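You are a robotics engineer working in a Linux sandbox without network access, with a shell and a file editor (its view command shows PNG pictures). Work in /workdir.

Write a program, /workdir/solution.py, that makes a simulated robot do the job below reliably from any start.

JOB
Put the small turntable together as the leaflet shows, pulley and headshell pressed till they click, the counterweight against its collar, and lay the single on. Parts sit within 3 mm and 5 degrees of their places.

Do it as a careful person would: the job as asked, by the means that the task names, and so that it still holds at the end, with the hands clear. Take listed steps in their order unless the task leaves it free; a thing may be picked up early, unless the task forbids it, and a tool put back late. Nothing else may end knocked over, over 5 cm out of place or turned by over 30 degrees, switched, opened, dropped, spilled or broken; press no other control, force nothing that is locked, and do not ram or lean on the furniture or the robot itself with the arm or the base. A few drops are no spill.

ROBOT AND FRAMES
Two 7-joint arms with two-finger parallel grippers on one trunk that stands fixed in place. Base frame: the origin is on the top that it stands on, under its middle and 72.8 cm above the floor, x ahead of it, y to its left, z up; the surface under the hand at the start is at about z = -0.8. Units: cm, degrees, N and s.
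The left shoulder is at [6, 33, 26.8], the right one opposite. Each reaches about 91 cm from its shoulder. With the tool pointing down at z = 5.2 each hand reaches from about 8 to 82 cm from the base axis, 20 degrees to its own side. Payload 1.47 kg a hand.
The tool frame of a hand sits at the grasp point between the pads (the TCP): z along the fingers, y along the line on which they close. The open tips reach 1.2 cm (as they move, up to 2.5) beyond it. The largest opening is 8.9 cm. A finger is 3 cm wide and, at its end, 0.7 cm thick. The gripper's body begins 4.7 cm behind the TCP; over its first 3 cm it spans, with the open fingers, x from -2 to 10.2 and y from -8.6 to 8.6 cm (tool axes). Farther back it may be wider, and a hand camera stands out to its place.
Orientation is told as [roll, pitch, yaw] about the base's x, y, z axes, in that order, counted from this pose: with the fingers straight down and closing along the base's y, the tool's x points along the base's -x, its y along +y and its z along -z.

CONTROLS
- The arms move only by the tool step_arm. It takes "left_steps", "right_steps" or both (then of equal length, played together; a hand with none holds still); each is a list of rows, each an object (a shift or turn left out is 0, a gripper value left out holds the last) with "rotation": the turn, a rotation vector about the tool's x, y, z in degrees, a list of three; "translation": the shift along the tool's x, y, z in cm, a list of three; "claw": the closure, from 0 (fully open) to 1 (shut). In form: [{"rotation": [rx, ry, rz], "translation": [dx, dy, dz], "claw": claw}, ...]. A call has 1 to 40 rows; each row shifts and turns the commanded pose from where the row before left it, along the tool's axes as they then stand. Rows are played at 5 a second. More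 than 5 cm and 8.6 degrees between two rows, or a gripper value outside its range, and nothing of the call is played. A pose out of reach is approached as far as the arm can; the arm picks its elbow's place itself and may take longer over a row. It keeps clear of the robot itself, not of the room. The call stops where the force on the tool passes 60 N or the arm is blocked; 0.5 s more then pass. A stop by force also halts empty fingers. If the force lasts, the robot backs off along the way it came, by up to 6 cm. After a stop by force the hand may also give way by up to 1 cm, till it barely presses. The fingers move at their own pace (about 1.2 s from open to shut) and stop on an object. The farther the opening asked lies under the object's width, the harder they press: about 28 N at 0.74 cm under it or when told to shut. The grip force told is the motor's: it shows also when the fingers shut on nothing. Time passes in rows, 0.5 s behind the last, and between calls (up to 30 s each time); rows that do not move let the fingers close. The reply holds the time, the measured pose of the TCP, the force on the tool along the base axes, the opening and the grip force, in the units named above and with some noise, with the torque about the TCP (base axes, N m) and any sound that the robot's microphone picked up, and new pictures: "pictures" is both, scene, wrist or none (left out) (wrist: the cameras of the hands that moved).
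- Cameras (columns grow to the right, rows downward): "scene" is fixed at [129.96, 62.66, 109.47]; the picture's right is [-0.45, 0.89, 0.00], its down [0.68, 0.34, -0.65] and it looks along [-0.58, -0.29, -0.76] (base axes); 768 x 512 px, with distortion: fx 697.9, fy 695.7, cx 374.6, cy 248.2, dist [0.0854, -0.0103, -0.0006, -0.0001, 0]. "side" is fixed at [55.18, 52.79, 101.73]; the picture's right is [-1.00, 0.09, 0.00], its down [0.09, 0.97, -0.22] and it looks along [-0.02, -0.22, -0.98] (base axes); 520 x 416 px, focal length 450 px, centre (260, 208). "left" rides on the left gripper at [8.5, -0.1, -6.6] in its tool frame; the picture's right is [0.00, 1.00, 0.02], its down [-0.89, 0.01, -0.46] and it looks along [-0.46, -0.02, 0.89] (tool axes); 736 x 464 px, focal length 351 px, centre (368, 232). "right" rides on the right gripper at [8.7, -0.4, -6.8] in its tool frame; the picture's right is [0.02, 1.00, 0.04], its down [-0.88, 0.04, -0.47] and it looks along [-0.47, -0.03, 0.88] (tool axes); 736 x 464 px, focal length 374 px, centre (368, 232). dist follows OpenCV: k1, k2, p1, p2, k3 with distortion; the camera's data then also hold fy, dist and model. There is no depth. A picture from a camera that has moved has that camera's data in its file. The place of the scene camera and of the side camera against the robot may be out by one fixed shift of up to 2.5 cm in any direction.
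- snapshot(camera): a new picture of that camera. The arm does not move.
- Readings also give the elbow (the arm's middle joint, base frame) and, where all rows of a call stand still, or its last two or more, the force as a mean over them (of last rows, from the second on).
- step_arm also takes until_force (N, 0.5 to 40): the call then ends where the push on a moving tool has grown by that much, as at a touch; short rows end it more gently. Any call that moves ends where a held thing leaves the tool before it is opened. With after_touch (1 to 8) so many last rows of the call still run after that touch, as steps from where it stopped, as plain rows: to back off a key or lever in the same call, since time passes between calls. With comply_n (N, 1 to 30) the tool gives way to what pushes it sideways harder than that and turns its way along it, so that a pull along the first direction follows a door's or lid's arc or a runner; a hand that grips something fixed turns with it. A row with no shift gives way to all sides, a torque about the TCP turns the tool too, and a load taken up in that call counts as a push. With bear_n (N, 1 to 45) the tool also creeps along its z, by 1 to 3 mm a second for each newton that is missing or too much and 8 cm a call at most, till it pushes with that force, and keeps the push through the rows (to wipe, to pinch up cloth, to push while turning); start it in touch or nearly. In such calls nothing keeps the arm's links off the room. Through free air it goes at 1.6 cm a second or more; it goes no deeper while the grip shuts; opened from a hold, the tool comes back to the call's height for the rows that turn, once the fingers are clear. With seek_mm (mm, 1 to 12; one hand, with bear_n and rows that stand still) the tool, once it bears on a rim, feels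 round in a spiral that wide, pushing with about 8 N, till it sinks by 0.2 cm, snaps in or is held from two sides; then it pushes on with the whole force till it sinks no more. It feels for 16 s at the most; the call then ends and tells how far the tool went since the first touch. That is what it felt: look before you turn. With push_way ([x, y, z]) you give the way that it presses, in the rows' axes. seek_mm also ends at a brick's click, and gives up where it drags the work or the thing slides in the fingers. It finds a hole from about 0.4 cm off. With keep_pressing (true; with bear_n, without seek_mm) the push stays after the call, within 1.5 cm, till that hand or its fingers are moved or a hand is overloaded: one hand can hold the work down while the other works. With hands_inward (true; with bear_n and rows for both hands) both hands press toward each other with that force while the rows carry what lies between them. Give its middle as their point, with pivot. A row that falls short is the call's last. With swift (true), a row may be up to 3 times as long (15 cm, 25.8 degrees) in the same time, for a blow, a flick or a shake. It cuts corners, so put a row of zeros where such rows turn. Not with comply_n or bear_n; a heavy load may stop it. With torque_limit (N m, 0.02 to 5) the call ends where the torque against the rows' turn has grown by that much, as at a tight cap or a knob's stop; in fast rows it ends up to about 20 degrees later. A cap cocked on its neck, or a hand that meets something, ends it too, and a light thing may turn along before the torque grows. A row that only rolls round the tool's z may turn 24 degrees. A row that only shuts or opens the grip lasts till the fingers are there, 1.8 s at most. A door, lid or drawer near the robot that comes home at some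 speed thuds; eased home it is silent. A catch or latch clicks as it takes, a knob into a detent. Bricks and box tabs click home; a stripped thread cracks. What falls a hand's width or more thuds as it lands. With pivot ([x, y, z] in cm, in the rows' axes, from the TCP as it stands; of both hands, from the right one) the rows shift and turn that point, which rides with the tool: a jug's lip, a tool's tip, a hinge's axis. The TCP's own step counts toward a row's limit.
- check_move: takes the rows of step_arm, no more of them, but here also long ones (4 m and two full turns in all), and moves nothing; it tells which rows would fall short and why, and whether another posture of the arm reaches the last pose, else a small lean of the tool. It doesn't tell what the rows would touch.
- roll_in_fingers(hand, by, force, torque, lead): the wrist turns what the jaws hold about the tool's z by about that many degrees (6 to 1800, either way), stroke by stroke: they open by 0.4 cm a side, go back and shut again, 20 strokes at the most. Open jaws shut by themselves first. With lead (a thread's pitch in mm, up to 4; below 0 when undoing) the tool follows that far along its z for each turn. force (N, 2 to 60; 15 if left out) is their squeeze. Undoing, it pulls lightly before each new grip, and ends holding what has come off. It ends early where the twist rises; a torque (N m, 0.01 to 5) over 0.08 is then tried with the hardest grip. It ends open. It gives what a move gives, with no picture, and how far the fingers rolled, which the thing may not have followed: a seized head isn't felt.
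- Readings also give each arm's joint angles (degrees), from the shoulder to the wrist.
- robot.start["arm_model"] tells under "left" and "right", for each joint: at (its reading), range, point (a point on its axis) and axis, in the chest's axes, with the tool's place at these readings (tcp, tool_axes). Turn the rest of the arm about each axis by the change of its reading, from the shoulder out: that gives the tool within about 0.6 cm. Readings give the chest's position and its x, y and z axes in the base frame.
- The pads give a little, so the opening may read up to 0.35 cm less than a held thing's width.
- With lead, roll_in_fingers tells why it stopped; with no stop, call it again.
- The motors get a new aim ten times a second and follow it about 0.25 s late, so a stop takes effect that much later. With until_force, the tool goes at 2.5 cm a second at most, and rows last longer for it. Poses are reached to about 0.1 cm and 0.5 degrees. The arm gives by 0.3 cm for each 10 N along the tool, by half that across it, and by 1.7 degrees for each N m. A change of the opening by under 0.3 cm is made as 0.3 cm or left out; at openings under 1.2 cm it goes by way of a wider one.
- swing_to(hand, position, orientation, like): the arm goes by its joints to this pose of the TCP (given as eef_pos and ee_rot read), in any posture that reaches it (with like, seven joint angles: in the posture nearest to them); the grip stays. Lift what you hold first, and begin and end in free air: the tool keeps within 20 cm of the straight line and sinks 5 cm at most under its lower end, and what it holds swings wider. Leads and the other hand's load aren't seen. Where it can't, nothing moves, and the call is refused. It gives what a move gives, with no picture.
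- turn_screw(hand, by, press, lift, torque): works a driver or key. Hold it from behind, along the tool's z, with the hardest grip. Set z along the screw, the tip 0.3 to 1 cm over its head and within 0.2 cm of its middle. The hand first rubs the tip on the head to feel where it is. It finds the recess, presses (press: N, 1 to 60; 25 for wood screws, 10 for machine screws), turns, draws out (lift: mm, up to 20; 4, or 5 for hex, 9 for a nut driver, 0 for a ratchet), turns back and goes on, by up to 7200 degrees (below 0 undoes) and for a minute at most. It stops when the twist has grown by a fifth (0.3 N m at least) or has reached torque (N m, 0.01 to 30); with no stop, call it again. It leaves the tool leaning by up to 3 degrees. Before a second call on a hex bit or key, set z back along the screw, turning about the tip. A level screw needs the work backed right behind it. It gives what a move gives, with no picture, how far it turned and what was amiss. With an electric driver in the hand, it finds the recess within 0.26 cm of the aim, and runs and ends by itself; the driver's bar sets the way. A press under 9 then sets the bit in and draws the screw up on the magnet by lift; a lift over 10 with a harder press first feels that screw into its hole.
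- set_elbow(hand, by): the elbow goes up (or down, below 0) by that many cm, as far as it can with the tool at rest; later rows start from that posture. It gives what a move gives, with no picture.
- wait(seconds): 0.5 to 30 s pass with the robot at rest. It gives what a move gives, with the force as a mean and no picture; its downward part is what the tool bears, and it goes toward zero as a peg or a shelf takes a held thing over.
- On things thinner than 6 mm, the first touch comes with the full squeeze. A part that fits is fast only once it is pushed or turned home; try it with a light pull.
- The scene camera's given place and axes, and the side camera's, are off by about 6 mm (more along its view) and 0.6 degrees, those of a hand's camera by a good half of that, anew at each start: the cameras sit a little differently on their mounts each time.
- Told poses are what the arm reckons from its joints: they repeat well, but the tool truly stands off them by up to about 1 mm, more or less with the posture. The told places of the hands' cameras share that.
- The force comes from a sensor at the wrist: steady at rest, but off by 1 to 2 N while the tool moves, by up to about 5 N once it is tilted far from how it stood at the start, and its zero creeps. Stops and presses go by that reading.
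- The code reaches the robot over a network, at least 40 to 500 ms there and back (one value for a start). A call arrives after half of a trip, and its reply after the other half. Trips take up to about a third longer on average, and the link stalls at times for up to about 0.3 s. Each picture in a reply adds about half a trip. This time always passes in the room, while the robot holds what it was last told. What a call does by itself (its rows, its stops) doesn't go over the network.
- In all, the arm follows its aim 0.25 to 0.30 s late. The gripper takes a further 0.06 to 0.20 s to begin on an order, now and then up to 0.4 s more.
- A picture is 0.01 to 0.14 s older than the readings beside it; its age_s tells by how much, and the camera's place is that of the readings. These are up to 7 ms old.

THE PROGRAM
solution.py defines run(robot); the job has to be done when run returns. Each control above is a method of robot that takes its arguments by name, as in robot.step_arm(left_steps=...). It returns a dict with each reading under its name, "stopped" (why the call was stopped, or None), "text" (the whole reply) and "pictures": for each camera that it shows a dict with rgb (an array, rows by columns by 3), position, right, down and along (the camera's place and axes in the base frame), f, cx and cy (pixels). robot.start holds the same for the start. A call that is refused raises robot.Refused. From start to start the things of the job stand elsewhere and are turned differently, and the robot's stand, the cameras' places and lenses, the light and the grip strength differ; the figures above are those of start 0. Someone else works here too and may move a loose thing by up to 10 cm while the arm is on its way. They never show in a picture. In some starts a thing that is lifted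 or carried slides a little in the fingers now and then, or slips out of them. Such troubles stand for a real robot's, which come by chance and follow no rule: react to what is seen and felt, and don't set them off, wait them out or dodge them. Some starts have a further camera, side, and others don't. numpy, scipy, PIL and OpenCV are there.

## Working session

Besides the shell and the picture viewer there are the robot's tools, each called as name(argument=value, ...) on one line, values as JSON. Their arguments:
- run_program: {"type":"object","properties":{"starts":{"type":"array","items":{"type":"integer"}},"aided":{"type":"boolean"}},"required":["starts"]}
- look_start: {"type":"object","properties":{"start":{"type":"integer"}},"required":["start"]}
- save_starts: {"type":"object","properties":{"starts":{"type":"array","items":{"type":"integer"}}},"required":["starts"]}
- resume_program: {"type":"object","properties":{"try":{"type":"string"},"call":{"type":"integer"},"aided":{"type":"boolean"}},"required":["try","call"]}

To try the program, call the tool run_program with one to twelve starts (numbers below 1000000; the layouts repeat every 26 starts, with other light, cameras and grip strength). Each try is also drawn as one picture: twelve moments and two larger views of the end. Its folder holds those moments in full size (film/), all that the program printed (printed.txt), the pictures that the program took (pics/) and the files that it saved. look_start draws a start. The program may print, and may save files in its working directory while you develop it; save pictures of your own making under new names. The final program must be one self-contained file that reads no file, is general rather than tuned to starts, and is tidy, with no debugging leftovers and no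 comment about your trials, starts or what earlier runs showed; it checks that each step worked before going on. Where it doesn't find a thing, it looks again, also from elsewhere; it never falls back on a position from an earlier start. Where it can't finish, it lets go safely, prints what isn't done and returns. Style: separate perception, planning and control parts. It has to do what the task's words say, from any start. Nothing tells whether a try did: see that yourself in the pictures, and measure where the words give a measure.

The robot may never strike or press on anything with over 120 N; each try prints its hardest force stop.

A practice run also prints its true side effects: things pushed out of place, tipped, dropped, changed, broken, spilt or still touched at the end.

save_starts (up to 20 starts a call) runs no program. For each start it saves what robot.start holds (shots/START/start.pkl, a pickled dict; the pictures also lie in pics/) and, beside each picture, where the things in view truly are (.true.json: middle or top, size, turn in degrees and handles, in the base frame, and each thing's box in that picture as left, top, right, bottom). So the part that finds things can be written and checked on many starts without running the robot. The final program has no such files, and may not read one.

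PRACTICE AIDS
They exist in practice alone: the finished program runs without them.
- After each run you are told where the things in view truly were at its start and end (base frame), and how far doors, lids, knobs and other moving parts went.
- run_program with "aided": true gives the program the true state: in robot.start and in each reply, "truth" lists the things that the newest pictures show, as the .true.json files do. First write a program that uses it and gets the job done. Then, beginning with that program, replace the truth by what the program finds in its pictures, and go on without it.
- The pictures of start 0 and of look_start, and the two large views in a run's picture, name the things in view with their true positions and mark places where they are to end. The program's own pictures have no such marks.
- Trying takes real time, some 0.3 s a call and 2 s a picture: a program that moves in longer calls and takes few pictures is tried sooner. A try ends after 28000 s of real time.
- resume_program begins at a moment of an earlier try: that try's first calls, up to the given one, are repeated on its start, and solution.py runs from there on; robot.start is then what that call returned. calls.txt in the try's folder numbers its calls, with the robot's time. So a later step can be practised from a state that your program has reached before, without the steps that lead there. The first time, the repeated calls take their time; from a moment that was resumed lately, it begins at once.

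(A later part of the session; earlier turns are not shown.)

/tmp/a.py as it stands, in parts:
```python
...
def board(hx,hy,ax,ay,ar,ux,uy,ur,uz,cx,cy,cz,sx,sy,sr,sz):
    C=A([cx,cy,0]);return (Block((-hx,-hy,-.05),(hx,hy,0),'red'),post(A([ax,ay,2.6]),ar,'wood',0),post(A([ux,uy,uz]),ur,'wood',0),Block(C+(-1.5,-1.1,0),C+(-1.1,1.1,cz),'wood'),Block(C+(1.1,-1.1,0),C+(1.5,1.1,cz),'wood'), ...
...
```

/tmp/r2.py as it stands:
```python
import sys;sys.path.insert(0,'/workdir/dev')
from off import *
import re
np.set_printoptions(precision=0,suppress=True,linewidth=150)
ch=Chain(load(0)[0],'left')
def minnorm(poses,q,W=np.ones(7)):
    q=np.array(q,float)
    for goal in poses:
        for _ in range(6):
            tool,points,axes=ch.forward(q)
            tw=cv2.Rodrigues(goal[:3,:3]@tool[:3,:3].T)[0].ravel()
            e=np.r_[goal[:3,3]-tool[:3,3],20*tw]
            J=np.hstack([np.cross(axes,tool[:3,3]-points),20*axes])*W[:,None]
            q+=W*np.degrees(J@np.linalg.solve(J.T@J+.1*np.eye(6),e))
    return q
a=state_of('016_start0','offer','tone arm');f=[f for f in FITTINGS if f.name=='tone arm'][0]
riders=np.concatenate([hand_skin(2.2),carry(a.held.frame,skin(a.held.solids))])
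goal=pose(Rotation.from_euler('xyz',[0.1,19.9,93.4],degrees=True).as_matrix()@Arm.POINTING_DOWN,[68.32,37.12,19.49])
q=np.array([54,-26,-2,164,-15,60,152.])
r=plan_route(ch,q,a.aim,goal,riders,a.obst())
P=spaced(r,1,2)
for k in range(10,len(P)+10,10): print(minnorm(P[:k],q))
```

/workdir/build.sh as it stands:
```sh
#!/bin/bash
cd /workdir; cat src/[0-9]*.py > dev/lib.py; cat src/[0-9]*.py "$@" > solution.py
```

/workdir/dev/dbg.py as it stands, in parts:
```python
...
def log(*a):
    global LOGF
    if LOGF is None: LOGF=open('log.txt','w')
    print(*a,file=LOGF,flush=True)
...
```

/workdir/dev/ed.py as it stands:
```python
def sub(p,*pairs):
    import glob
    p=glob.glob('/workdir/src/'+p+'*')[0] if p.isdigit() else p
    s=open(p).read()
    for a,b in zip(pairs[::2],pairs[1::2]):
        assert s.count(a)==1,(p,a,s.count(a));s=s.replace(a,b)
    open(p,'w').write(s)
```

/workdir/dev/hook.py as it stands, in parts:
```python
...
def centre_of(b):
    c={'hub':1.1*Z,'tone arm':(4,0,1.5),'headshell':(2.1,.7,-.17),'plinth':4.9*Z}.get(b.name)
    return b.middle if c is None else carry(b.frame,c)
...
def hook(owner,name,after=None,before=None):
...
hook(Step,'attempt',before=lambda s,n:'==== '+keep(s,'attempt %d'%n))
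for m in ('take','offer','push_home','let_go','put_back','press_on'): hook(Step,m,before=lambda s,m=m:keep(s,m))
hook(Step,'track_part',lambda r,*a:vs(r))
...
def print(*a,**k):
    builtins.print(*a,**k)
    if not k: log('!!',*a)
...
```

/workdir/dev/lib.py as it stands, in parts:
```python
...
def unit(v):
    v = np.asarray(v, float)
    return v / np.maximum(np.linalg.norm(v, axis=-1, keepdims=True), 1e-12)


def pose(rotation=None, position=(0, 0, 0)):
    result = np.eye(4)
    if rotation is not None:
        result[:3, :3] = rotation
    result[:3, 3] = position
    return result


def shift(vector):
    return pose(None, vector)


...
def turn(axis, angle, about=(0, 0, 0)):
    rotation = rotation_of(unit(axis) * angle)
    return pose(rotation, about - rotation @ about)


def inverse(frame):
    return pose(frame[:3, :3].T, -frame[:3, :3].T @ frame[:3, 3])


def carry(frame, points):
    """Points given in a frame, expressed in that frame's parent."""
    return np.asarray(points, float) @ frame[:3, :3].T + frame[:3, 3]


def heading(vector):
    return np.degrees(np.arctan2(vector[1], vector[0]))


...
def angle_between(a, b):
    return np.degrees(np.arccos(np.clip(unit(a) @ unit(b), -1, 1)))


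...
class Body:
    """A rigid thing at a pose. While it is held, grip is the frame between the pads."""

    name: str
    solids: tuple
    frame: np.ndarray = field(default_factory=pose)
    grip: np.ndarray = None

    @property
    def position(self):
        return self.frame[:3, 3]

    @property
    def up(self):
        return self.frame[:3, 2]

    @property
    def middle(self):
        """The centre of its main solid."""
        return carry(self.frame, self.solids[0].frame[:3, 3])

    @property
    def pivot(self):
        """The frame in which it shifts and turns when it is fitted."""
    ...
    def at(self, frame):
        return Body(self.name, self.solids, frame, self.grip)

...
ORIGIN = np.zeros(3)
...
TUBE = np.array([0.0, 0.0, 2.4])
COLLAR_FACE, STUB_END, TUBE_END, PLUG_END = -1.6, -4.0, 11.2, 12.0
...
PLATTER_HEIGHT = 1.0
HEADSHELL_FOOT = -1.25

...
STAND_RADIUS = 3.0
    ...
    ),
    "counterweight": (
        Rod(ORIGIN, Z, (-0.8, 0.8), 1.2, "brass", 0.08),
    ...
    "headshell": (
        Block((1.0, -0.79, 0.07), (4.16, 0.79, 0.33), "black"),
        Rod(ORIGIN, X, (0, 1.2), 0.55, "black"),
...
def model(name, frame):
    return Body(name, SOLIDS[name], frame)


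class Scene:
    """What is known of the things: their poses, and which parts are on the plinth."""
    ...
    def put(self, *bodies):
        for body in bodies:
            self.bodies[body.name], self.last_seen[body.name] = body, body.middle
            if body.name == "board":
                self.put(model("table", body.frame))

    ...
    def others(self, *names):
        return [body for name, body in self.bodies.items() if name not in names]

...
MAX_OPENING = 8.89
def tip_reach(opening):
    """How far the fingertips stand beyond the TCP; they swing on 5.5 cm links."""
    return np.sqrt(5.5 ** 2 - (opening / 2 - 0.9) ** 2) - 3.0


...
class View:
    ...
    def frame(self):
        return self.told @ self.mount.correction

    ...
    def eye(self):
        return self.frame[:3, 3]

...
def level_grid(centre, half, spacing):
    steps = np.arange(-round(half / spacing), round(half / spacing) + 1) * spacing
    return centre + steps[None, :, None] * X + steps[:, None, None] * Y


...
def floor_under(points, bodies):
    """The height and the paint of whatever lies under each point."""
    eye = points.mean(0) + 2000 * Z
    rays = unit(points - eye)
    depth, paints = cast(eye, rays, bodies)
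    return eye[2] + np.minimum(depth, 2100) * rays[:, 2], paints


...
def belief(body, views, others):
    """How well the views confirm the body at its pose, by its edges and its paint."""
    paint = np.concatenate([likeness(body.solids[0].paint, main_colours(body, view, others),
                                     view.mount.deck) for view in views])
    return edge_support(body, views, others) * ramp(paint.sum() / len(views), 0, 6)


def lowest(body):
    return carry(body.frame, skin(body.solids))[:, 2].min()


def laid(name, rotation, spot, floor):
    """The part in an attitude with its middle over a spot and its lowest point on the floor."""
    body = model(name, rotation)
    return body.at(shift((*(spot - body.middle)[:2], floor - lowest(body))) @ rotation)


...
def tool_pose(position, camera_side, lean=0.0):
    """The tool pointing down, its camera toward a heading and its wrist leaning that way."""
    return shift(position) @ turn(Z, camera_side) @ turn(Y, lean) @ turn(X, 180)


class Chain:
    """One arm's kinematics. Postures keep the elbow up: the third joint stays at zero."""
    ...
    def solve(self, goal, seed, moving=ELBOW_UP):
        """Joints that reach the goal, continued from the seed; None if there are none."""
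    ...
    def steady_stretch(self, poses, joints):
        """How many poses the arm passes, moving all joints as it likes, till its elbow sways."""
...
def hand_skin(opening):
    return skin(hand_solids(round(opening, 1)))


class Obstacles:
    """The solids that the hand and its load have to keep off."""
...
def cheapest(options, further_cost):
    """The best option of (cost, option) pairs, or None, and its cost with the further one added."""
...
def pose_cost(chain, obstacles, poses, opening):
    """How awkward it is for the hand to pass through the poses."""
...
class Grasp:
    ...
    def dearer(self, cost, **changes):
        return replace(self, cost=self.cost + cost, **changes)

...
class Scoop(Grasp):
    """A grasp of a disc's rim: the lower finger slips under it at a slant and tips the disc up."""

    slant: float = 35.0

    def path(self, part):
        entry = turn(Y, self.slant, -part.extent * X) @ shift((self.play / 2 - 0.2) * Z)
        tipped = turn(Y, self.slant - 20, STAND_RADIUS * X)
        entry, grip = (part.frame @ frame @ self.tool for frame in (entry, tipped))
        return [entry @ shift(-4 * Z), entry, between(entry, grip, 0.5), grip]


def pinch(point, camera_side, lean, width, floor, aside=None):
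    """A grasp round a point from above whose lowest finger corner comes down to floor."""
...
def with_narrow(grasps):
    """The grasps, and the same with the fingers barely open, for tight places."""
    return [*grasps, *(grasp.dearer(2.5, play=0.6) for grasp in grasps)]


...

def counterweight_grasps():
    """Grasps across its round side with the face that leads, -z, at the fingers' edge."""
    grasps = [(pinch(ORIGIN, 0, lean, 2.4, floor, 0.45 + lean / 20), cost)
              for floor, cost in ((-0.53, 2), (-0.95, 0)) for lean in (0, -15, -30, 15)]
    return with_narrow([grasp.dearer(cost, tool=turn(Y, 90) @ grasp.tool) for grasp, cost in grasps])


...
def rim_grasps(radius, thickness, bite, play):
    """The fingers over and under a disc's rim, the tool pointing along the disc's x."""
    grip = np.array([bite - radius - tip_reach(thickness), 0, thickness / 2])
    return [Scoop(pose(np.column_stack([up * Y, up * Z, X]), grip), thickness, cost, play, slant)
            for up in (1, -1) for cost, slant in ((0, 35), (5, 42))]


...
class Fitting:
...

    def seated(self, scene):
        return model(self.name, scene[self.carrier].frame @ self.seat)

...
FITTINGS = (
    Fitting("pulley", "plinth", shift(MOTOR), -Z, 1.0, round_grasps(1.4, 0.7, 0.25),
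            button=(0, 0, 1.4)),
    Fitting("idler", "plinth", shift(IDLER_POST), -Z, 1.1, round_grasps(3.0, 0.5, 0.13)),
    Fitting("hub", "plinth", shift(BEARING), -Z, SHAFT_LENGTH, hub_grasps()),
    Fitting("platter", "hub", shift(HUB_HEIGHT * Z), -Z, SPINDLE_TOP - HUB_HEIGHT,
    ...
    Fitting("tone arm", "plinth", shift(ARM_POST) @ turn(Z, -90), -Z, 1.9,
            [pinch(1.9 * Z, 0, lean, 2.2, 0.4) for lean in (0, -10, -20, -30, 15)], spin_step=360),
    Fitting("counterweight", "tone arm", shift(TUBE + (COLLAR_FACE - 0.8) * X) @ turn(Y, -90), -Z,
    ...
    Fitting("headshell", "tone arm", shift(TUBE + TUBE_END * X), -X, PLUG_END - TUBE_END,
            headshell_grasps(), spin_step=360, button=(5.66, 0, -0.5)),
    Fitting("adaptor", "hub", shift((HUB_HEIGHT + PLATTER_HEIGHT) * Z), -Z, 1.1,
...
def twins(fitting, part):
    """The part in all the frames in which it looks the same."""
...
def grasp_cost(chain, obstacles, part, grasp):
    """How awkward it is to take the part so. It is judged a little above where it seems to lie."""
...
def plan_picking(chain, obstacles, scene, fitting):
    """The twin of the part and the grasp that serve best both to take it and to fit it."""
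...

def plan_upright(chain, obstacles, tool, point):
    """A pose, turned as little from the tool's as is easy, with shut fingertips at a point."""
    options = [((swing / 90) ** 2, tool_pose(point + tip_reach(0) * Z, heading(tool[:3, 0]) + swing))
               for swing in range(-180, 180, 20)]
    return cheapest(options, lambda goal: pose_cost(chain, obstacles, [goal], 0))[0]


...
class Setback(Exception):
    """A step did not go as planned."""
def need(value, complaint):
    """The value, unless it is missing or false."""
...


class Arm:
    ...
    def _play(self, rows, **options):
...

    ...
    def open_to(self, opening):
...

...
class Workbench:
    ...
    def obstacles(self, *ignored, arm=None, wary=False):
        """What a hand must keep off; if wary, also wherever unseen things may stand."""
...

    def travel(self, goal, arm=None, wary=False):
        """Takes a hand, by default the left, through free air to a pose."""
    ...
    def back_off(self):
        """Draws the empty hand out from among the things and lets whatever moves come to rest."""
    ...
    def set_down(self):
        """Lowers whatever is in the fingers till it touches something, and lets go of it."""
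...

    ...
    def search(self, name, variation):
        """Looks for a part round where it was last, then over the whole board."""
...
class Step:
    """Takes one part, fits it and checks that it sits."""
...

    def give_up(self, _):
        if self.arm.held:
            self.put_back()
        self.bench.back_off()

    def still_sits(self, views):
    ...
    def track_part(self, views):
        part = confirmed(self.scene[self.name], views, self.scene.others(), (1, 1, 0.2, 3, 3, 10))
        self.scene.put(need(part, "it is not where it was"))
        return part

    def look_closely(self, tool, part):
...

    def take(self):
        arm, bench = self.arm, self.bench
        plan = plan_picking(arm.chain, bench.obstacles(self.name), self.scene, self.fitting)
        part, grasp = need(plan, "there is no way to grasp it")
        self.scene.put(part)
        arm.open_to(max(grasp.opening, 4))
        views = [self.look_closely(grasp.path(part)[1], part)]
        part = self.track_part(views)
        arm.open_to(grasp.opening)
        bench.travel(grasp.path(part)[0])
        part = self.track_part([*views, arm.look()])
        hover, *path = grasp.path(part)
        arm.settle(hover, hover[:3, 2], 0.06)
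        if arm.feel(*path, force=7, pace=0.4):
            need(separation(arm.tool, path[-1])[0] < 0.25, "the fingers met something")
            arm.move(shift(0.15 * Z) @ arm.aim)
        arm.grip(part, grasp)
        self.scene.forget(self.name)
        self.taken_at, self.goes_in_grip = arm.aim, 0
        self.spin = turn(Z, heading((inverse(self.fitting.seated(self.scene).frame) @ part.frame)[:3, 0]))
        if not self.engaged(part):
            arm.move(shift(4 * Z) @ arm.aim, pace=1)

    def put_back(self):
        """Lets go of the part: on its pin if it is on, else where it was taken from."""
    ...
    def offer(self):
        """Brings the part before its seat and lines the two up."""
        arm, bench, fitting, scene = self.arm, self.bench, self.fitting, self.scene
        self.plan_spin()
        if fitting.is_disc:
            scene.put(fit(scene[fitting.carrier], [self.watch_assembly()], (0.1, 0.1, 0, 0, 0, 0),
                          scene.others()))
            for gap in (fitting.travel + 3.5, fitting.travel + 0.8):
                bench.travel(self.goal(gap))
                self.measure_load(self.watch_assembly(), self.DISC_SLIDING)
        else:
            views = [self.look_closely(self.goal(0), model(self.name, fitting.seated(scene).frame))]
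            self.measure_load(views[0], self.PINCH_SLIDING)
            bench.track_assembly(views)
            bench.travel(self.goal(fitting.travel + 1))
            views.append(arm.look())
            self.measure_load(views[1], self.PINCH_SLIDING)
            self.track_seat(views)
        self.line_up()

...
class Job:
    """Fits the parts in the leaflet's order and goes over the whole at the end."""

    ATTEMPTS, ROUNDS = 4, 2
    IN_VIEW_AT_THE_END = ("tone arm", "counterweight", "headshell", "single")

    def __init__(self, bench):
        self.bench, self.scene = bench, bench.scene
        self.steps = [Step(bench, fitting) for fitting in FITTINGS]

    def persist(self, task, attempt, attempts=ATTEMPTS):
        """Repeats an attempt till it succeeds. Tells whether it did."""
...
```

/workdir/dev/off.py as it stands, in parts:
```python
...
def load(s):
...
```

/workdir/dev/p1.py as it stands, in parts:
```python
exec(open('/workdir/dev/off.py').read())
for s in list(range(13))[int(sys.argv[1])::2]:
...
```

```bash
cd /workdir && python3 - <<'E'
exec(open('dev/ed.py').read())
sub('45','''    """A grasp of a disc's rim: the lower finger slips under it at a slant and tips the disc up."""

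    slant: float = 35.0
''','''    """A grasp of a disc's rim: the lower finger slips under it at a slant and tips the disc up."""

    slant: float = 35.0
    tipping: np.ndarray = None
''','''        tipped = turn(Y, self.slant - 20, STAND_RADIUS * X)
        entry, grip = (part.frame @ frame @ self.tool for frame in (entry, tipped))
''','''        entry, grip = (part.frame @ frame @ self.tool for frame in (entry, self.tipping))
''','''    """The fingers over and under a disc's rim, the tool pointing along the disc's x."""
''','''    """The fingers over and under the rim of a disc that lies on a stand or leans on something."""
''','''    return [Scoop(pose(np.column_stack([up * Y, up * Z, X]), grip), thickness, cost, play, slant)
            for up in (1, -1) for cost, slant in ((0, 35), (5, 42))]
''','''    ways = ((0, 35, 15, STAND_RADIUS), (5, 42, 22, STAND_RADIUS), (4, 22, 7, radius), (4, 8, 0, 0))
    return [Scoop(pose(np.column_stack([up * Y, up * Z, X]), grip), thickness, cost, play, slant,
                  turn(Y, tipping, hinge * X))
            for up in (1, -1) for cost, slant, tipping, hinge in ways]
''','''def counterweight_grasps():''','''def tone_arm_grasps():
    """Grasps across its pivot or, should it lie on its side, aslant across its stub."""
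    stub = TUBE + (COLLAR_FACE - 1.7) * X
    aslant = [(pinch(stub, side, 0, 0.7, stub[2] - 0.32), turn(X, roll, stub))
              for side, roll in product((0, 180), (0, -30, 30, -52, 52))]
    return [*(pinch(1.9 * Z, 0, lean, 2.2, 0.4) for lean in (0, -10, -20, -30, 15)),
            *(grasp.dearer(8, tool=roll @ grasp.tool, play=0.6) for grasp, roll in aslant)]


def counterweight_grasps():''','''            [pinch(1.9 * Z, 0, lean, 2.2, 0.4) for lean in (0, -10, -20, -30, 15)], spin_step=360),''',
'''            tone_arm_grasps(), spin_step=360),''','''    def seated(self, scene):''','''    @property
    def span(self):
        """The middle, direction and length of the line across which it is pinched to turn it over."""
        if self.name == "headshell":
            return HEADSHELL_NOSE / 2 * X, X, HEADSHELL_NOSE
        return model(self.name, pose()).middle, Y, self.grasps[0].width

    def seated(self, scene):''','button=(5.66, 0, -0.5)','button=(HEADSHELL_NOSE + 1.5, 0, -0.5)')
sub('12','HEADSHELL_FOOT = -1.25','HEADSHELL_FOOT, HEADSHELL_NOSE = -1.25, 4.16','(4.16, 0.79, 0.33)','(HEADSHELL_NOSE, 0.79, 0.33)')
sub('47','''def plan_upright(''','''def free_spots(board, known):
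    """The few places on the board that have most room round them."""

    def clutter(spot):
        points = level_grid(spot, 6, 1).reshape(-1, 3)
        raised = floor_under(points, known)[0] > spot[2] + 0.2
        return (raised @ np.exp(-np.linalg.norm(points - spot, axis=1) / 2)
                + np.linalg.norm(spot - board.position) / 50)

    return sorted(carry(board.frame, list(product(range(-24, 25, 4), (4, 8, 11), [0]))),
                  key=clutter)[:4]


def turning_grasps(fitting, part):
    """Pinches about a level line across the part: a change of lean then turns it over."""
    middle, across, width = fitting.span
    middle = carry(part.frame, middle)
    lines = [twin.frame[:3, :3] @ across for twin in twins(fitting, part)]
    sides = {round(heading(line) + side) % 360 for line in lines if abs(line[2]) < 0.2
             for side in (90, 270)}
    for side, lean, aside in product(sides, (-55, -35, -15, 0, 12, 22), (-0.8, 0, 0.8)):
        grasp = pinch(middle, side, lean, width, lowest(part) + 0.12, aside)
        if carry(inverse(grasp.tool), middle)[2] < tip_reach(width) - 0.2:
            yield from with_narrow([replace(grasp, tool=inverse(part.frame) @ grasp.tool)])


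def plan_turning(chain, obstacles, scene, fitting):
    """A grasp of a part that lies amiss, and a tool pose that lays it down better, in the open."""
    part = scene[fitting.name]
    spots = free_spots(scene["board"], scene.others(part.name))

    def laying(grasp, lean, spot=ORIGIN, side=0):
        tool = tool_pose(ORIGIN, side, lean)
        turned = part.at(tool @ inverse(grasp.tool))
        bottom = min(lowest(turned), carry(tool, hand_skin(grasp.width))[:, 2].min())
        move = shift(spot - (*turned.middle[:2], bottom - 0.3))
        return move @ tool, turned.at(move @ turned.frame)

    def shortcoming(grasp, lean):
        turned = laying(grasp, lean)[1]
        amiss = abs(angle_between(turned.up, Z) - angle_between(fitting.seat[:3, 2], Z))
        return grasp.cost + amiss / 5 + 3 * lowest(turned)

    @lru_cache(maxsize=None)
    def place(grasp, lean):
        return cheapest([(rank, laying(grasp, lean, spot, side)[0])
                         for rank, spot in enumerate(spots) for side in range(0, 360, 30)],
                        lambda tool: pose_cost(chain, obstacles, [tool], grasp.opening))

    def effort(option):
        cost = grasp_cost(chain, obstacles, part, option[0])
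        return cost if cost == np.inf else (cost + place(*option)[1]) / 4

    options = [min(((shortcoming(grasp, lean), (grasp, lean)) for lean in (-60, -45, -20, 0, 22)),
                   key=lambda pair: pair[0]) for grasp in turning_grasps(fitting, part)]
    best, _ = cheapest(options, effort)
    return best and (best[0], place(*best)[0])


def plan_upright(''')
sub('80','''        self.scene.put(need(part, "it is not where it was"))
        return part
''','''        need(part and belief(part, views[-1:], self.scene.others()) > 0.3, "it is not where it was")
        self.scene.put(part)
        return part
''','''    def take(self):
        arm, bench = self.arm, self.bench
        plan = plan_picking(arm.chain, bench.obstacles(self.name), self.scene, self.fitting)
        part, grasp = need(plan, "there is no way to grasp it")
        self.scene.put(part)
''','''    def take(self):
        """Picks the part up so that it can be fitted, turning it over first where need be."""
        for _ in range(3):
            situation = self.arm.chain, self.bench.obstacles(self.name), self.scene, self.fitting
            plan = plan_picking(*situation)
            if plan:
                return self.pick(*plan)
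            self.turn_over(*need(plan_turning(*situation), "there is no way to grasp it"))
        raise Setback("it will not lie right")

    def turn_over(self, grasp, goal):
        self.pick(self.scene[self.name], grasp)
        self.bench.travel(shift(2 * Z) @ goal)
        self.bench.set_down()
        self.arm.move(shift(4 * Z) @ goal, pace=1)
        self.scene.last_seen[self.name] = goal[:3, 3]
        self.bench.search(self.name, 0)

    def pick(self, part, grasp):
        arm, bench = self.arm, self.bench
        self.scene.put(part)
''')
sub('47','''    part = scene[fitting.name]
    spots =''','''    if fitting.is_disc:
        return None
    part = scene[fitting.name]
    spots =''')
sub('dev/hook.py',"'take','offer'","'take','turn_over','offer'","before=lambda s,m=m:","before=lambda s,*a,m=m:")
E
./build.sh; cat > /tmp/t4.py <<'E'
exec(open('/workdir/dev/off.py').read())
rng=np.random.default_rng(int(sys.argv[1]))
cases=[('pulley',turn(Y,90)),('pulley',turn(Y,180)),('hub',turn(Y,137)),('hub',turn(Y,90)),('counterweight',pose()),('headshell',turn(X,90)),('headshell',turn(X,-60)),('headshell',turn(X,165)),('tone arm',turn(Y,4)@turn(X,90)),('tone arm',turn(Y,4)@turn(X,-90)),('adaptor',turn(Y,90)),('idler',turn(Y,90))]
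for s in (1,3,0,8)[int(sys.argv[1])::2]:
  for n,att in cases:
    d,B=load(s);S=Scene();S.put(*B.values());L=Chain(d,'left');t=time.time()
    for f in FITTINGS:
        if f.name==n: break
        S.put(f.seated(S));S.assembled.append(f.name)
    if n=='tone arm':
        sp=carry(S['board'].frame,(-31,-4,0));yaw=heading(S[n].frame[:3,0])+rng.uniform(-15,15)
    else: sp=free_spots(S['board'],S.others(n))[rng.integers(4)];yaw=rng.uniform(0,360)
    S.put(laid(n,turn(Z,yaw)@att,sp,sp[2]))
    obs=Obstacles([*S.others(n),model('leaflet',S['board'].frame)])
    p=plan_picking(L,obs,S,f);o='%.0fs'%(time.time()-t)
    if p: o+=' direct g%d'%f.grasps.index(p[1])
    else:
        r=plan_turning(L,obs,S,f)
        if r:
            g,goal=r;T=S[n].frame@g.tool;b=S[n].at(goal@inverse(g.tool))
            o+=' lean %.0f -> %.0f, tilt %.0f drop %.2f in pads %s'%(angle_between(T[:3,2],-Z),angle_between(goal[:3,2],-Z),angle_between(b.up,Z),lowest(b)-sp[2]-.3,carry(inverse(g.tool),f.span[0])-tip_reach(g.width)*Z)
        else: o+=' NONE'
    print(s,n,round(angle_between(att[:3,2],Z)),o,'%.0fs'%(time.time()-t),flush=True)
E
export OMP_NUM_THREADS=1 OPENBLAS_NUM_THREADS=1; (timeout 560 python3 /tmp/t4.py 0 >/tmp/a 2>&1 & timeout 560 python3 /tmp/t4.py 1 > /tmp/b 2>&1; wait); cat /tmp/a /tmp/b
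```

```text
1 pulley 90 1s lean 0 -> 60, tilt 30 drop -0.00 in pads [-0.8   0.   -0.58] 1s
1 pulley 180 1s lean 0 -> 60, tilt 120 drop -0.00 in pads [-0.8  -0.   -0.58] 10s
1 hub 137 2s lean 12 -> 60, tilt 66 drop -0.00 in pads [-0.    0.   -1.97] 3s
1 hub 90 3s lean 12 -> 60, tilt 18 drop -0.00 in pads [ 0.  0. -2.] 3s
1 counterweight 0 2s lean 12 -> 60, tilt 72 drop -0.00 in pads [-0.8  -0.   -0.21] 14s
1 headshell 90 0s lean 12 -> 60, tilt 18 drop 0.07 in pads [-0.    0.   -0.37] 1s
1 headshell 60 0s lean 0 -> 60, tilt 0 drop 0.03 in pads [-0.8  -0.   -1.38] 1s
1 headshell 165 0s lean 0 -> 60, tilt 105 drop -0.00 in pads [-0.8  -0.   -0.43] 0s
1 tone arm 90 0s NONE 0s
1 tone arm 90 0s NONE 0s
1 adaptor 90 1s lean 22 -> 60, tilt 8 drop 0.12 in pads [-0.8   0.   -0.92] 2s
1 idler 90 1s lean 0 -> 60, tilt 30 drop 0.81 in pads [ 0.   -0.   -1.36] 2s
0 pulley 90 1s lean 0 -> 60, tilt 30 drop 0.00 in pads [-0.8  -0.   -0.58] 2s
0 pulley 180 1s lean 0 -> 60, tilt 120 drop -0.00 in pads [-0.8  -0.   -0.58] 10s
0 hub 137 2s lean 22 -> 60, tilt 56 drop -0.00 in pads [-0.8   0.   -1.49] 3s
0 hub 90 3s direct g27 3s
0 counterweight 0 3s lean 12 -> 60, tilt 72 drop -0.00 in pads [-0.8   0.   -0.21] 12s
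0 headshell 90 0s lean 12 -> 60, tilt 18 drop 0.07 in pads [-0.   -0.   -0.37] 1s
0 headshell 60 0s lean 0 -> 60, tilt 0 drop 0.04 in pads [-0.8   0.   -1.38] 1s
0 headshell 165 0s lean 0 -> 60, tilt 105 drop -0.00 in pads [-0.8   0.   -0.43] 0s
0 tone arm 90 0s NONE 0s
0 tone arm 90 0s NONE 0s
0 adaptor 90 1s lean 22 -> 60, tilt 8 drop 0.11 in pads [-0.8  -0.   -0.92] 1s
0 idler 90 1s lean 22 -> 60, tilt 8 drop 0.17 in pads [-0.8   0.   -0.54] 2s
3 pulley 90 2s lean 0 -> 60, tilt 30 drop -0.00 in pads [-0.8  -0.   -0.58] 3s
3 pulley 180 1s lean 0 -> 60, tilt 120 drop -0.00 in pads [-0.8   0.   -0.58] 12s
3 hub 137 1s lean 22 -> 60, tilt 56 drop 0.40 in pads [ 0.8  0.  -2. ] 2s
3 hub 90 2s lean 22 -> 60, tilt 8 drop 0.00 in pads [-0.8  -0.   -1.72] 3s
3 counterweight 0 3s lean 12 -> 60, tilt 72 drop -0.00 in pads [-0.8   0.   -0.21] 13s
3 headshell 90 0s lean 12 -> 60, tilt 18 drop 0.07 in pads [ 0.    0.   -0.37] 0s
3 headshell 60 0s lean 0 -> 60, tilt 0 drop 0.04 in pads [-0.8  -0.   -1.38] 0s
3 headshell 165 0s lean 0 -> 60, tilt 105 drop -0.00 in pads [-0.8   0.   -0.43] 0s
3 tone arm 90 0s direct g8 0s
3 tone arm 90 0s NONE 0s
3 adaptor 90 1s lean 12 -> 60, tilt 18 drop 0.00 in pads [-0.8  -0.   -1.26] 1s
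3 idler 90 1s lean 22 -> 60, tilt 8 drop 0.17 in pads [-0.8  -0.   -0.54] 1s
8 pulley 90 1s lean 0 -> 60, tilt 30 drop -0.00 in pads [-0.8  -0.   -0.58] 2s
8 pulley 180 1s lean 0 -> 60, tilt 120 drop -0.00 in pads [-0.8   0.   -0.58] 15s
8 hub 137 1s lean 55 -> 22, tilt 61 drop -0.00 in pads [ 0.8   0.   -0.62] 2s
8 hub 90 2s lean 0 -> 60, tilt 30 drop -0.00 in pads [-0.8 -0.  -2. ] 3s
8 counterweight 0 2s lean 12 -> 60, tilt 72 drop -0.00 in pads [-0.8  -0.   -0.21] 14s
8 headshell 90 0s lean 0 -> 22, tilt 68 drop 0.00 in pads [ 0.8  -0.   -0.67] 1s
8 headshell 60 0s lean 0 -> 60, tilt 0 drop 0.03 in pads [-0.8   0.   -1.38] 1s
8 headshell 165 0s lean 0 -> 60, tilt 105 drop -0.00 in pads [-0.8   0.   -0.43] 0s
8 tone arm 90 0s NONE 0s
8 tone arm 90 0s NONE 0s
8 adaptor 90 1s lean 22 -> 60, tilt 8 drop 0.11 in pads [-0.8  -0.   -0.92] 1s
8 idler 90 1s lean 55 -> 60, tilt 85 drop -0.00 in pads [ 0.   -0.   -0.24] 2s
```

```bash
cd /workdir && python3 - <<'E'
exec(open('dev/ed.py').read())
sub('80','''    def give_up(self, _):
        if self.arm.held:
            self.put_back()
        self.bench.back_off()
''','''    def give_up(self, number):
        if self.arm.held and number == 0:
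            self.put_back()
        elif self.arm.held:
            self.bench.set_down()
        self.bench.back_off()
''','ATTEMPTS, ROUNDS = 4, 2','ATTEMPTS, ROUNDS = 5, 2')
E
cat > dev/dropper.py <<'E'
# dev only: lets each part fall once after it is lifted
DROP={'pulley','idler','hub','tone arm','counterweight','headshell','adaptor','single'}
_pick=Step.pick
def pick(s,part,grasp):
    _pick(s,part,grasp)
    if s.name in DROP:
        DROP.discard(s.name);rng=np.random.default_rng(int(abs(part.position[0])*1000));a=s.arm
        d=unit((s.scene['plinth'].position-part.position)*(1,1,0))*rng.uniform(0,3)+Z*rng.uniform(0,4)
        v=(d@a.aim[:3,:3]/4).tolist();w=a.opening;a.held=None;log('!! DROPPING',s.name,d)
        a._play([{'translation':v,'claw':float(max(0,1-(w+1.5)/MAX_OPENING))}]*4);a.aim=a.tool
        if s.fitting.is_disc: a.move(a.aim@shift(-3*Z))
        a.open_to(0);raise Setback('dropped on purpose')
Step.pick=pick
E
./build.sh dev/dbg.py dev/dropper.py dev/hook.py
```

```text
(no output)
```

run_program(starts=[26,27,28,31,35,36], aided=true)

```text
start 26: the program ran to its end; ended at 6 s after 5 calls; force stops 0; side effects: none; picture: runs/019_start26/film.png
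truly, at the start (base frame, cm): turntable plinth middle [60.4, 20.5, 5.0], turned 3.0 degrees; idler wheel middle [59.6, 36.1, 0.6], turned -173.0 degrees; platter hub middle [82.8, 33.8, 2.7], turned -99.0 degrees; teal platter middle [34.2, 18.0, 2.8], turned 49.0 degrees; tone arm middle [22.1, 22.6, 4.2], turned -179.0 degrees; counterweight middle [47.2, 33.3, 1.3], turned 180.0 degrees; centre adaptor middle [68.8, 38.0, 0.5], turned 60.0 degrees; vinyl single middle [84.2, 18.9, 2.7], turned 180.0 degrees; motor pulley middle [62.5, 34.9, 0.8], turned 59.0 degrees; headshell middle [37.0, 32.6, 1.2], turned 72.0 degrees; leaflet middle [60.3, -10.4, 12.5], turned 178.0 degrees; red work board middle [58.3, 22.3, 2.5], turned -179.0 degrees
truly, at the end (base frame, cm): turntable plinth middle [60.4, 20.5, 5.0], turned 3.0 degrees; idler wheel middle [59.6, 36.1, 0.6], turned -173.0 degrees; platter hub middle [82.8, 33.8, 2.7], turned -99.0 degrees; teal platter middle [34.2, 18.0, 2.8], turned 49.0 degrees; tone arm middle [22.1, 22.6, 4.2], turned -179.0 degrees; counterweight middle [47.2, 33.3, 1.3], turned 180.0 degrees; centre adaptor middle [68.8, 38.0, 0.5], turned 60.0 degrees; vinyl single middle [84.2, 18.9, 2.7], turned 180.0 degrees; motor pulley middle [62.5, 34.9, 0.8], turned 59.0 degrees; headshell middle [37.0, 32.6, 1.2], turned 72.0 degrees; leaflet middle [60.3, -10.4, 12.5], turned 178.0 degrees; red work board middle [58.3, 22.3, 2.5], turned -179.0 degrees
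^^^^^^^^^^^^^^^^^
  File "solution.py", line 1853, in travel
    count = arm.chain.steady_stretch(route, arm.joints)
  File "solution.py", line 1167, in steady_stretch
    joints = self.solve(goal, joints, self.ALL)
  File "solution.py", line 1126, in solve
    step = np.degrees(np.linalg.solve(jacobian @ jacobian.T + np.eye(6), jacobian @ error))
                                      ~~~~~~~~~~~~~~~~~~~~~~^~~~~~~~~~~
ValueError: operands could not be broadcast together with shapes (7,7) (6,6)

start 27: the program ran to its end; ended at 6 s after 5 calls; force stops 0; side effects: none; picture: runs/019_start27/film.png
truly, at the start (base frame, cm): turntable plinth middle [54.4, 13.3, 5.2], turned -170.0 degrees; idler wheel middle [26.5, 29.2, 0.8], turned 129.0 degrees; platter hub middle [78.4, 32.3, 2.9], turned 0.0 degrees; teal platter middle [30.1, 14.4, 3.0], turned 53.0 degrees; tone arm middle [18.1, 19.2, 4.4], turned 180.0 degrees; counterweight middle [43.5, 29.3, 1.5], turned 180.0 degrees; centre adaptor middle [56.2, 29.6, 1.0], turned 62.0 degrees; vinyl single middle [80.1, 14.1, 2.9], turned 169.0 degrees; motor pulley middle [47.6, 31.4, 1.0], turned -2.0 degrees; headshell middle [33.1, 28.2, 1.4], turned 24.0 degrees; leaflet middle [50.4, -13.3, 12.7], turned 171.0 degrees; red work board middle [54.3, 18.0, 2.7], turned 180.0 degrees
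truly, at the end (base frame, cm): turntable plinth middle [54.4, 13.3, 5.2], turned -170.0 degrees; idler wheel middle [26.5, 29.2, 0.8], turned 129.0 degrees; platter hub middle [78.4, 32.3, 2.9], turned 0.0 degrees; teal platter middle [30.1, 14.4, 3.0], turned 53.0 degrees; tone arm middle [18.1, 19.2, 4.4], turned 180.0 degrees; counterweight middle [43.5, 29.3, 1.5], turned 180.0 degrees; centre adaptor middle [56.2, 29.6, 1.0], turned 62.0 degrees; vinyl single middle [80.1, 14.1, 2.9], turned 169.0 degrees; motor pulley middle [47.6, 31.4, 1.0], turned -2.0 degrees; headshell middle [33.1, 28.2, 1.4], turned 24.0 degrees; leaflet middle [50.4, -13.3, 12.7], turned 171.0 degrees; red work board middle [54.3, 18.0, 2.7], turned 180.0 degrees
^^^^^^^^^^^^^^^^^
  File "solution.py", line 1853, in travel
    count = arm.chain.steady_stretch(route, arm.joints)
  File "solution.py", line 1167, in steady_stretch
    joints = self.solve(goal, joints, self.ALL)
  File "solution.py", line 1126, in solve
    step = np.degrees(np.linalg.solve(jacobian @ jacobian.T + np.eye(6), jacobian @ error))
                                      ~~~~~~~~~~~~~~~~~~~~~~^~~~~~~~~~~
ValueError: operands could not be broadcast together with shapes (7,7) (6,6)

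start 28: the program ran to its end; ended at 5 s after 5 calls; force stops 0; side effects: none; picture: runs/019_start28/film.png
truly, at the start (base frame, cm): turntable plinth middle [53.5, 18.2, 5.3], turned -163.0 degrees; idler wheel middle [55.8, 37.2, 0.9], turned 162.0 degrees; platter hub middle [79.5, 38.2, 3.0], turned 153.0 degrees; teal platter middle [29.2, 18.1, 3.1], turned 101.0 degrees; tone arm middle [17.0, 22.3, 4.5], turned -177.0 degrees; counterweight middle [41.7, 33.7, 1.6], turned -177.0 degrees; centre adaptor middle [71.5, 39.6, 0.8], turned 79.0 degrees; vinyl single middle [79.1, 20.5, 3.0], turned 15.0 degrees; motor pulley middle [47.7, 36.2, 1.1], turned -124.0 degrees; headshell middle [31.2, 31.7, 1.5], turned -88.0 degrees; leaflet middle [53.8, -4.3, 12.8], turned -178.0 degrees; red work board middle [53.2, 23.1, 2.8], turned -177.0 degrees
truly, at the end (base frame, cm): turntable plinth middle [53.5, 18.2, 5.3], turned -163.0 degrees; idler wheel middle [55.8, 37.2, 0.9], turned 162.0 degrees; platter hub middle [79.5, 38.2, 3.0], turned 153.0 degrees; teal platter middle [29.2, 18.1, 3.1], turned 101.0 degrees; tone arm middle [17.0, 22.3, 4.5], turned -177.0 degrees; counterweight middle [41.7, 33.7, 1.6], turned -177.0 degrees; centre adaptor middle [71.5, 39.6, 0.8], turned 79.0 degrees; vinyl single middle [79.1, 20.5, 3.0], turned 15.0 degrees; motor pulley middle [47.7, 36.2, 1.1], turned -124.0 degrees; headshell middle [31.2, 31.7, 1.5], turned -88.0 degrees; leaflet middle [53.8, -4.3, 12.8], turned -178.0 degrees; red work board middle [53.2, 23.1, 2.8], turned -177.0 degrees
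^^^^^^^^^^^^^^^^^
  File "solution.py", line 1853, in travel
    count = arm.chain.steady_stretch(route, arm.joints)
  File "solution.py", line 1167, in steady_stretch
    joints = self.solve(goal, joints, self.ALL)
  File "solution.py", line 1126, in solve
    step = np.degrees(np.linalg.solve(jacobian @ jacobian.T + np.eye(6), jacobian @ error))
                                      ~~~~~~~~~~~~~~~~~~~~~~^~~~~~~~~~~
ValueError: operands could not be broadcast together with shapes (7,7) (6,6)

start 31: the program ran to its end; ended at 5 s after 5 calls; force stops 0; side effects: none; picture: runs/019_start31/film.png
truly, at the start (base frame, cm): turntable plinth middle [58.5, 12.6, 5.4], turned 172.0 degrees; idler wheel middle [60.6, 29.6, 1.0], turned 97.0 degrees; platter hub middle [83.4, 32.2, 3.1], turned 179.0 degrees; teal platter middle [35.5, 12.8, 3.2], turned 128.0 degrees; tone arm middle [23.3, 17.1, 4.6], turned -178.0 degrees; counterweight middle [48.2, 28.3, 1.7], turned -178.0 degrees; centre adaptor middle [69.2, 29.0, 1.2], turned 153.0 degrees; vinyl single middle [85.5, 14.7, 3.1], turned 2.0 degrees; motor pulley middle [57.4, 28.1, 1.2], turned -134.0 degrees; headshell middle [39.1, 30.3, 1.6], turned 84.0 degrees; leaflet middle [62.4, -15.7, 12.9], turned -172.0 degrees; red work board middle [59.5, 17.5, 2.9], turned -178.0 degrees
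truly, at the end (base frame, cm): turntable plinth middle [58.5, 12.6, 5.4], turned 172.0 degrees; idler wheel middle [60.6, 29.6, 1.0], turned 97.0 degrees; platter hub middle [83.4, 32.2, 3.1], turned 179.0 degrees; teal platter middle [35.5, 12.8, 3.2], turned 128.0 degrees; tone arm middle [23.3, 17.1, 4.6], turned -178.0 degrees; counterweight middle [48.2, 28.3, 1.7], turned -178.0 degrees; centre adaptor middle [69.2, 29.0, 1.2], turned 153.0 degrees; vinyl single middle [85.5, 14.7, 3.1], turned 2.0 degrees; motor pulley middle [57.4, 28.1, 1.2], turned -134.0 degrees; headshell middle [39.1, 30.3, 1.6], turned 84.0 degrees; leaflet middle [62.4, -15.7, 12.9], turned -172.0 degrees; red work board middle [59.5, 17.5, 2.9], turned -178.0 degrees
^^^^^^^^^^^^^^^^^
  File "solution.py", line 1853, in travel
    count = arm.chain.steady_stretch(route, arm.joints)
  File "solution.py", line 1167, in steady_stretch
    joints = self.solve(goal, joints, self.ALL)
  File "solution.py", line 1126, in solve
    step = np.degrees(np.linalg.solve(jacobian @ jacobian.T + np.eye(6), jacobian @ error))
                                      ~~~~~~~~~~~~~~~~~~~~~~^~~~~~~~~~~
ValueError: operands could not be broadcast together with shapes (7,7) (6,6)

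start 35: the program ran to its end; ended at 6 s after 5 calls; force stops 0; side effects: none; picture: runs/019_start35/film.png
truly, at the start (base frame, cm): turntable plinth middle [53.8, 11.4, 5.3], turned 176.0 degrees; idler wheel middle [49.0, 33.3, 0.5], turned 0.0 degrees; platter hub middle [84.7, 25.9, 3.0], turned 90.0 degrees; teal platter middle [31.0, 15.2, 3.1], turned -76.0 degrees; tone arm middle [19.4, 20.9, 4.5], turned 176.0 degrees; counterweight middle [45.4, 29.1, 1.6], turned 176.0 degrees; centre adaptor middle [68.3, 32.1, 0.7], turned 50.0 degrees; vinyl single middle [80.9, 11.4, 3.0], turned -179.0 degrees; motor pulley middle [60.7, 33.0, 0.2], turned -160.0 degrees; headshell middle [37.5, 29.9, 1.5], turned -65.0 degrees; leaflet middle [41.6, -12.8, 12.8], turned 176.0 degrees; red work board middle [55.4, 17.2, 2.8], turned 176.0 degrees
truly, at the end (base frame, cm): turntable plinth middle [53.8, 11.4, 5.3], turned 176.0 degrees; idler wheel middle [49.0, 33.3, 0.5], turned 0.0 degrees; platter hub middle [84.7, 25.9, 3.0], turned 90.0 degrees; teal platter middle [31.0, 15.2, 3.1], turned -76.0 degrees; tone arm middle [19.4, 20.9, 4.5], turned 176.0 degrees; counterweight middle [45.4, 29.1, 1.6], turned 176.0 degrees; centre adaptor middle [68.3, 32.1, 0.7], turned 50.0 degrees; vinyl single middle [80.9, 11.4, 3.0], turned -179.0 degrees; motor pulley middle [60.7, 33.0, 0.2], turned -160.0 degrees; headshell middle [37.5, 29.9, 1.5], turned -65.0 degrees; leaflet middle [41.6, -12.8, 12.8], turned 176.0 degrees; red work board middle [55.4, 17.2, 2.8], turned 176.0 degrees
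^^^^^^^^^^^^^^^^^
  File "solution.py", line 1853, in travel
    count = arm.chain.steady_stretch(route, arm.joints)
  File "solution.py", line 1167, in steady_stretch
    joints = self.solve(goal, joints, self.ALL)
  File "solution.py", line 1126, in solve
    step = np.degrees(np.linalg.solve(jacobian @ jacobian.T + np.eye(6), jacobian @ error))
                                      ~~~~~~~~~~~~~~~~~~~~~~^~~~~~~~~~~
ValueError: operands could not be broadcast together with shapes (7,7) (6,6)

start 36: the program ran to its end; ended at 6 s after 5 calls; force stops 0; side effects: none; picture: runs/019_start36/film.png
truly, at the start (base frame, cm): turntable plinth middle [55.6, 16.9, 4.9], turned -166.0 degrees; idler wheel middle [73.8, 26.5, 0.5], turned -40.0 degrees; platter hub middle [82.1, 31.3, 2.6], turned -56.0 degrees; teal platter middle [32.7, 13.3, 2.7], turned -133.0 degrees; tone arm middle [20.3, 16.9, 4.1], turned -174.0 degrees; counterweight middle [44.4, 29.5, 1.2], turned -174.0 degrees; centre adaptor middle [69.8, 32.2, 0.7], turned 167.0 degrees; vinyl single middle [82.4, 18.1, 2.6], turned -8.0 degrees; motor pulley middle [50.0, 29.1, 0.7], turned -20.0 degrees; headshell middle [36.6, 28.0, 1.1], turned -154.0 degrees; leaflet middle [50.9, -13.9, 12.4], turned 176.0 degrees; red work board middle [56.4, 19.4, 2.4], turned -174.0 degrees
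truly, at the end (base frame, cm): turntable plinth middle [55.6, 16.9, 4.9], turned -166.0 degrees; idler wheel middle [73.8, 26.5, 0.5], turned -40.0 degrees; platter hub middle [82.1, 31.3, 2.6], turned -56.0 degrees; teal platter middle [32.7, 13.3, 2.7], turned -133.0 degrees; tone arm middle [20.3, 16.9, 4.1], turned -174.0 degrees; counterweight middle [44.4, 29.5, 1.2], turned -174.0 degrees; centre adaptor middle [69.8, 32.2, 0.7], turned 167.0 degrees; vinyl single middle [82.4, 18.1, 2.6], turned -8.0 degrees; motor pulley middle [50.0, 29.1, 0.7], turned -20.0 degrees; headshell middle [36.6, 28.0, 1.1], turned -154.0 degrees; leaflet middle [50.9, -13.9, 12.4], turned 176.0 degrees; red work board middle [56.4, 19.4, 2.4], turned -174.0 degrees
^^^^^^^^^^^^^^^^^
  File "solution.py", line 1853, in travel
    count = arm.chain.steady_stretch(route, arm.joints)
  File "solution.py", line 1167, in steady_stretch
    joints = self.solve(goal, joints, self.ALL)
  File "solution.py", line 1126, in solve
    step = np.degrees(np.linalg.solve(jacobian @ jacobian.T + np.eye(6), jacobian @ error))
                                      ~~~~~~~~~~~~~~~~~~~~~~^~~~~~~~~~~
ValueError: operands could not be broadcast together with shapes (7,7) (6,6)
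```

```bash
cd /workdir && python3 - <<'E'
exec(open('dev/ed.py').read())
sub('40','np.degrees(np.linalg.solve(jacobian @ jacobian.T + np.eye(6), jacobian @ error))','np.degrees(jacobian @ np.linalg.solve(jacobian.T @ jacobian + np.eye(6), error))')
E
./build.sh dev/dbg.py dev/dropper.py dev/hook.py; cat >> /tmp/r2.py <<'E'
print(len(r),ch.steady_stretch(r,q))
E
sed -i 's/^P=spaced.*//; s/^for k in range(10.*//' /tmp/r2.py; python3 /tmp/r2.py; python3 -m pyflakes dev/lib.py 2>&1 | head
```

```text
23 8
python3.13: No module named pyflakes
```

run_program(starts=[27], aided=true)

```text
start 27: the program ran to its end; ended at 1020 s after 473 calls; force stops 0; side effects: none; picture: runs/020_start27/film.png
truly, at the start (base frame, cm): turntable plinth middle [54.4, 13.3, 5.2], turned -170.0 degrees; idler wheel middle [26.5, 29.2, 0.8], turned 129.0 degrees; platter hub middle [78.4, 32.3, 2.9], turned 0.0 degrees; teal platter middle [30.1, 14.4, 3.0], turned 53.0 degrees; tone arm middle [18.1, 19.2, 4.4], turned 180.0 degrees; counterweight middle [43.5, 29.3, 1.5], turned 180.0 degrees; centre adaptor middle [56.2, 29.6, 1.0], turned 62.0 degrees; vinyl single middle [80.1, 14.1, 2.9], turned 169.0 degrees; motor pulley middle [47.6, 31.4, 1.0], turned -2.0 degrees; headshell middle [33.1, 28.2, 1.4], turned 24.0 degrees; leaflet middle [50.4, -13.3, 12.7], turned 171.0 degrees; red work board middle [54.3, 18.0, 2.7], turned 180.0 degrees
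truly, at the end (base frame, cm): turntable plinth middle [54.4, 13.3, 5.2], turned -170.0 degrees; idler wheel middle [60.8, 16.8, 6.7], turned -161.0 degrees; platter hub middle [57.9, 13.9, 7.1], turned -19.0 degrees; teal platter middle [57.9, 13.8, 8.1], turned 118.0 degrees; tone arm middle [17.9, 19.6, 5.3], turned 176.0 degrees; counterweight middle [43.5, 29.3, 1.5], turned 180.0 degrees; centre adaptor middle [56.2, 29.6, 1.0], turned 62.0 degrees; vinyl single middle [80.1, 14.0, 2.9], turned 169.0 degrees; motor pulley middle [62.4, 18.4, 6.6], turned 34.0 degrees; headshell middle [33.1, 28.2, 1.4], turned 24.0 degrees; leaflet middle [50.4, -13.3, 12.7], turned 171.0 degrees; red work board middle [54.4, 18.0, 2.7], turned 180.0 degrees
pulley: dropped on purpose
idler: dropped on purpose
hub: dropped on purpose
platter: it did not go on
platter: it slipped out of the fingers
platter: the plinth is not where it was
platter: the plinth is not where it was
tone arm: dropped on purpose
tone arm: it is not to be seen
tone arm: it is not to be seen
tone arm: there is no way to grasp it
tone arm: it is not to be seen
Not fitted: tone arm, counterweight, headshell, adaptor, single.
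```

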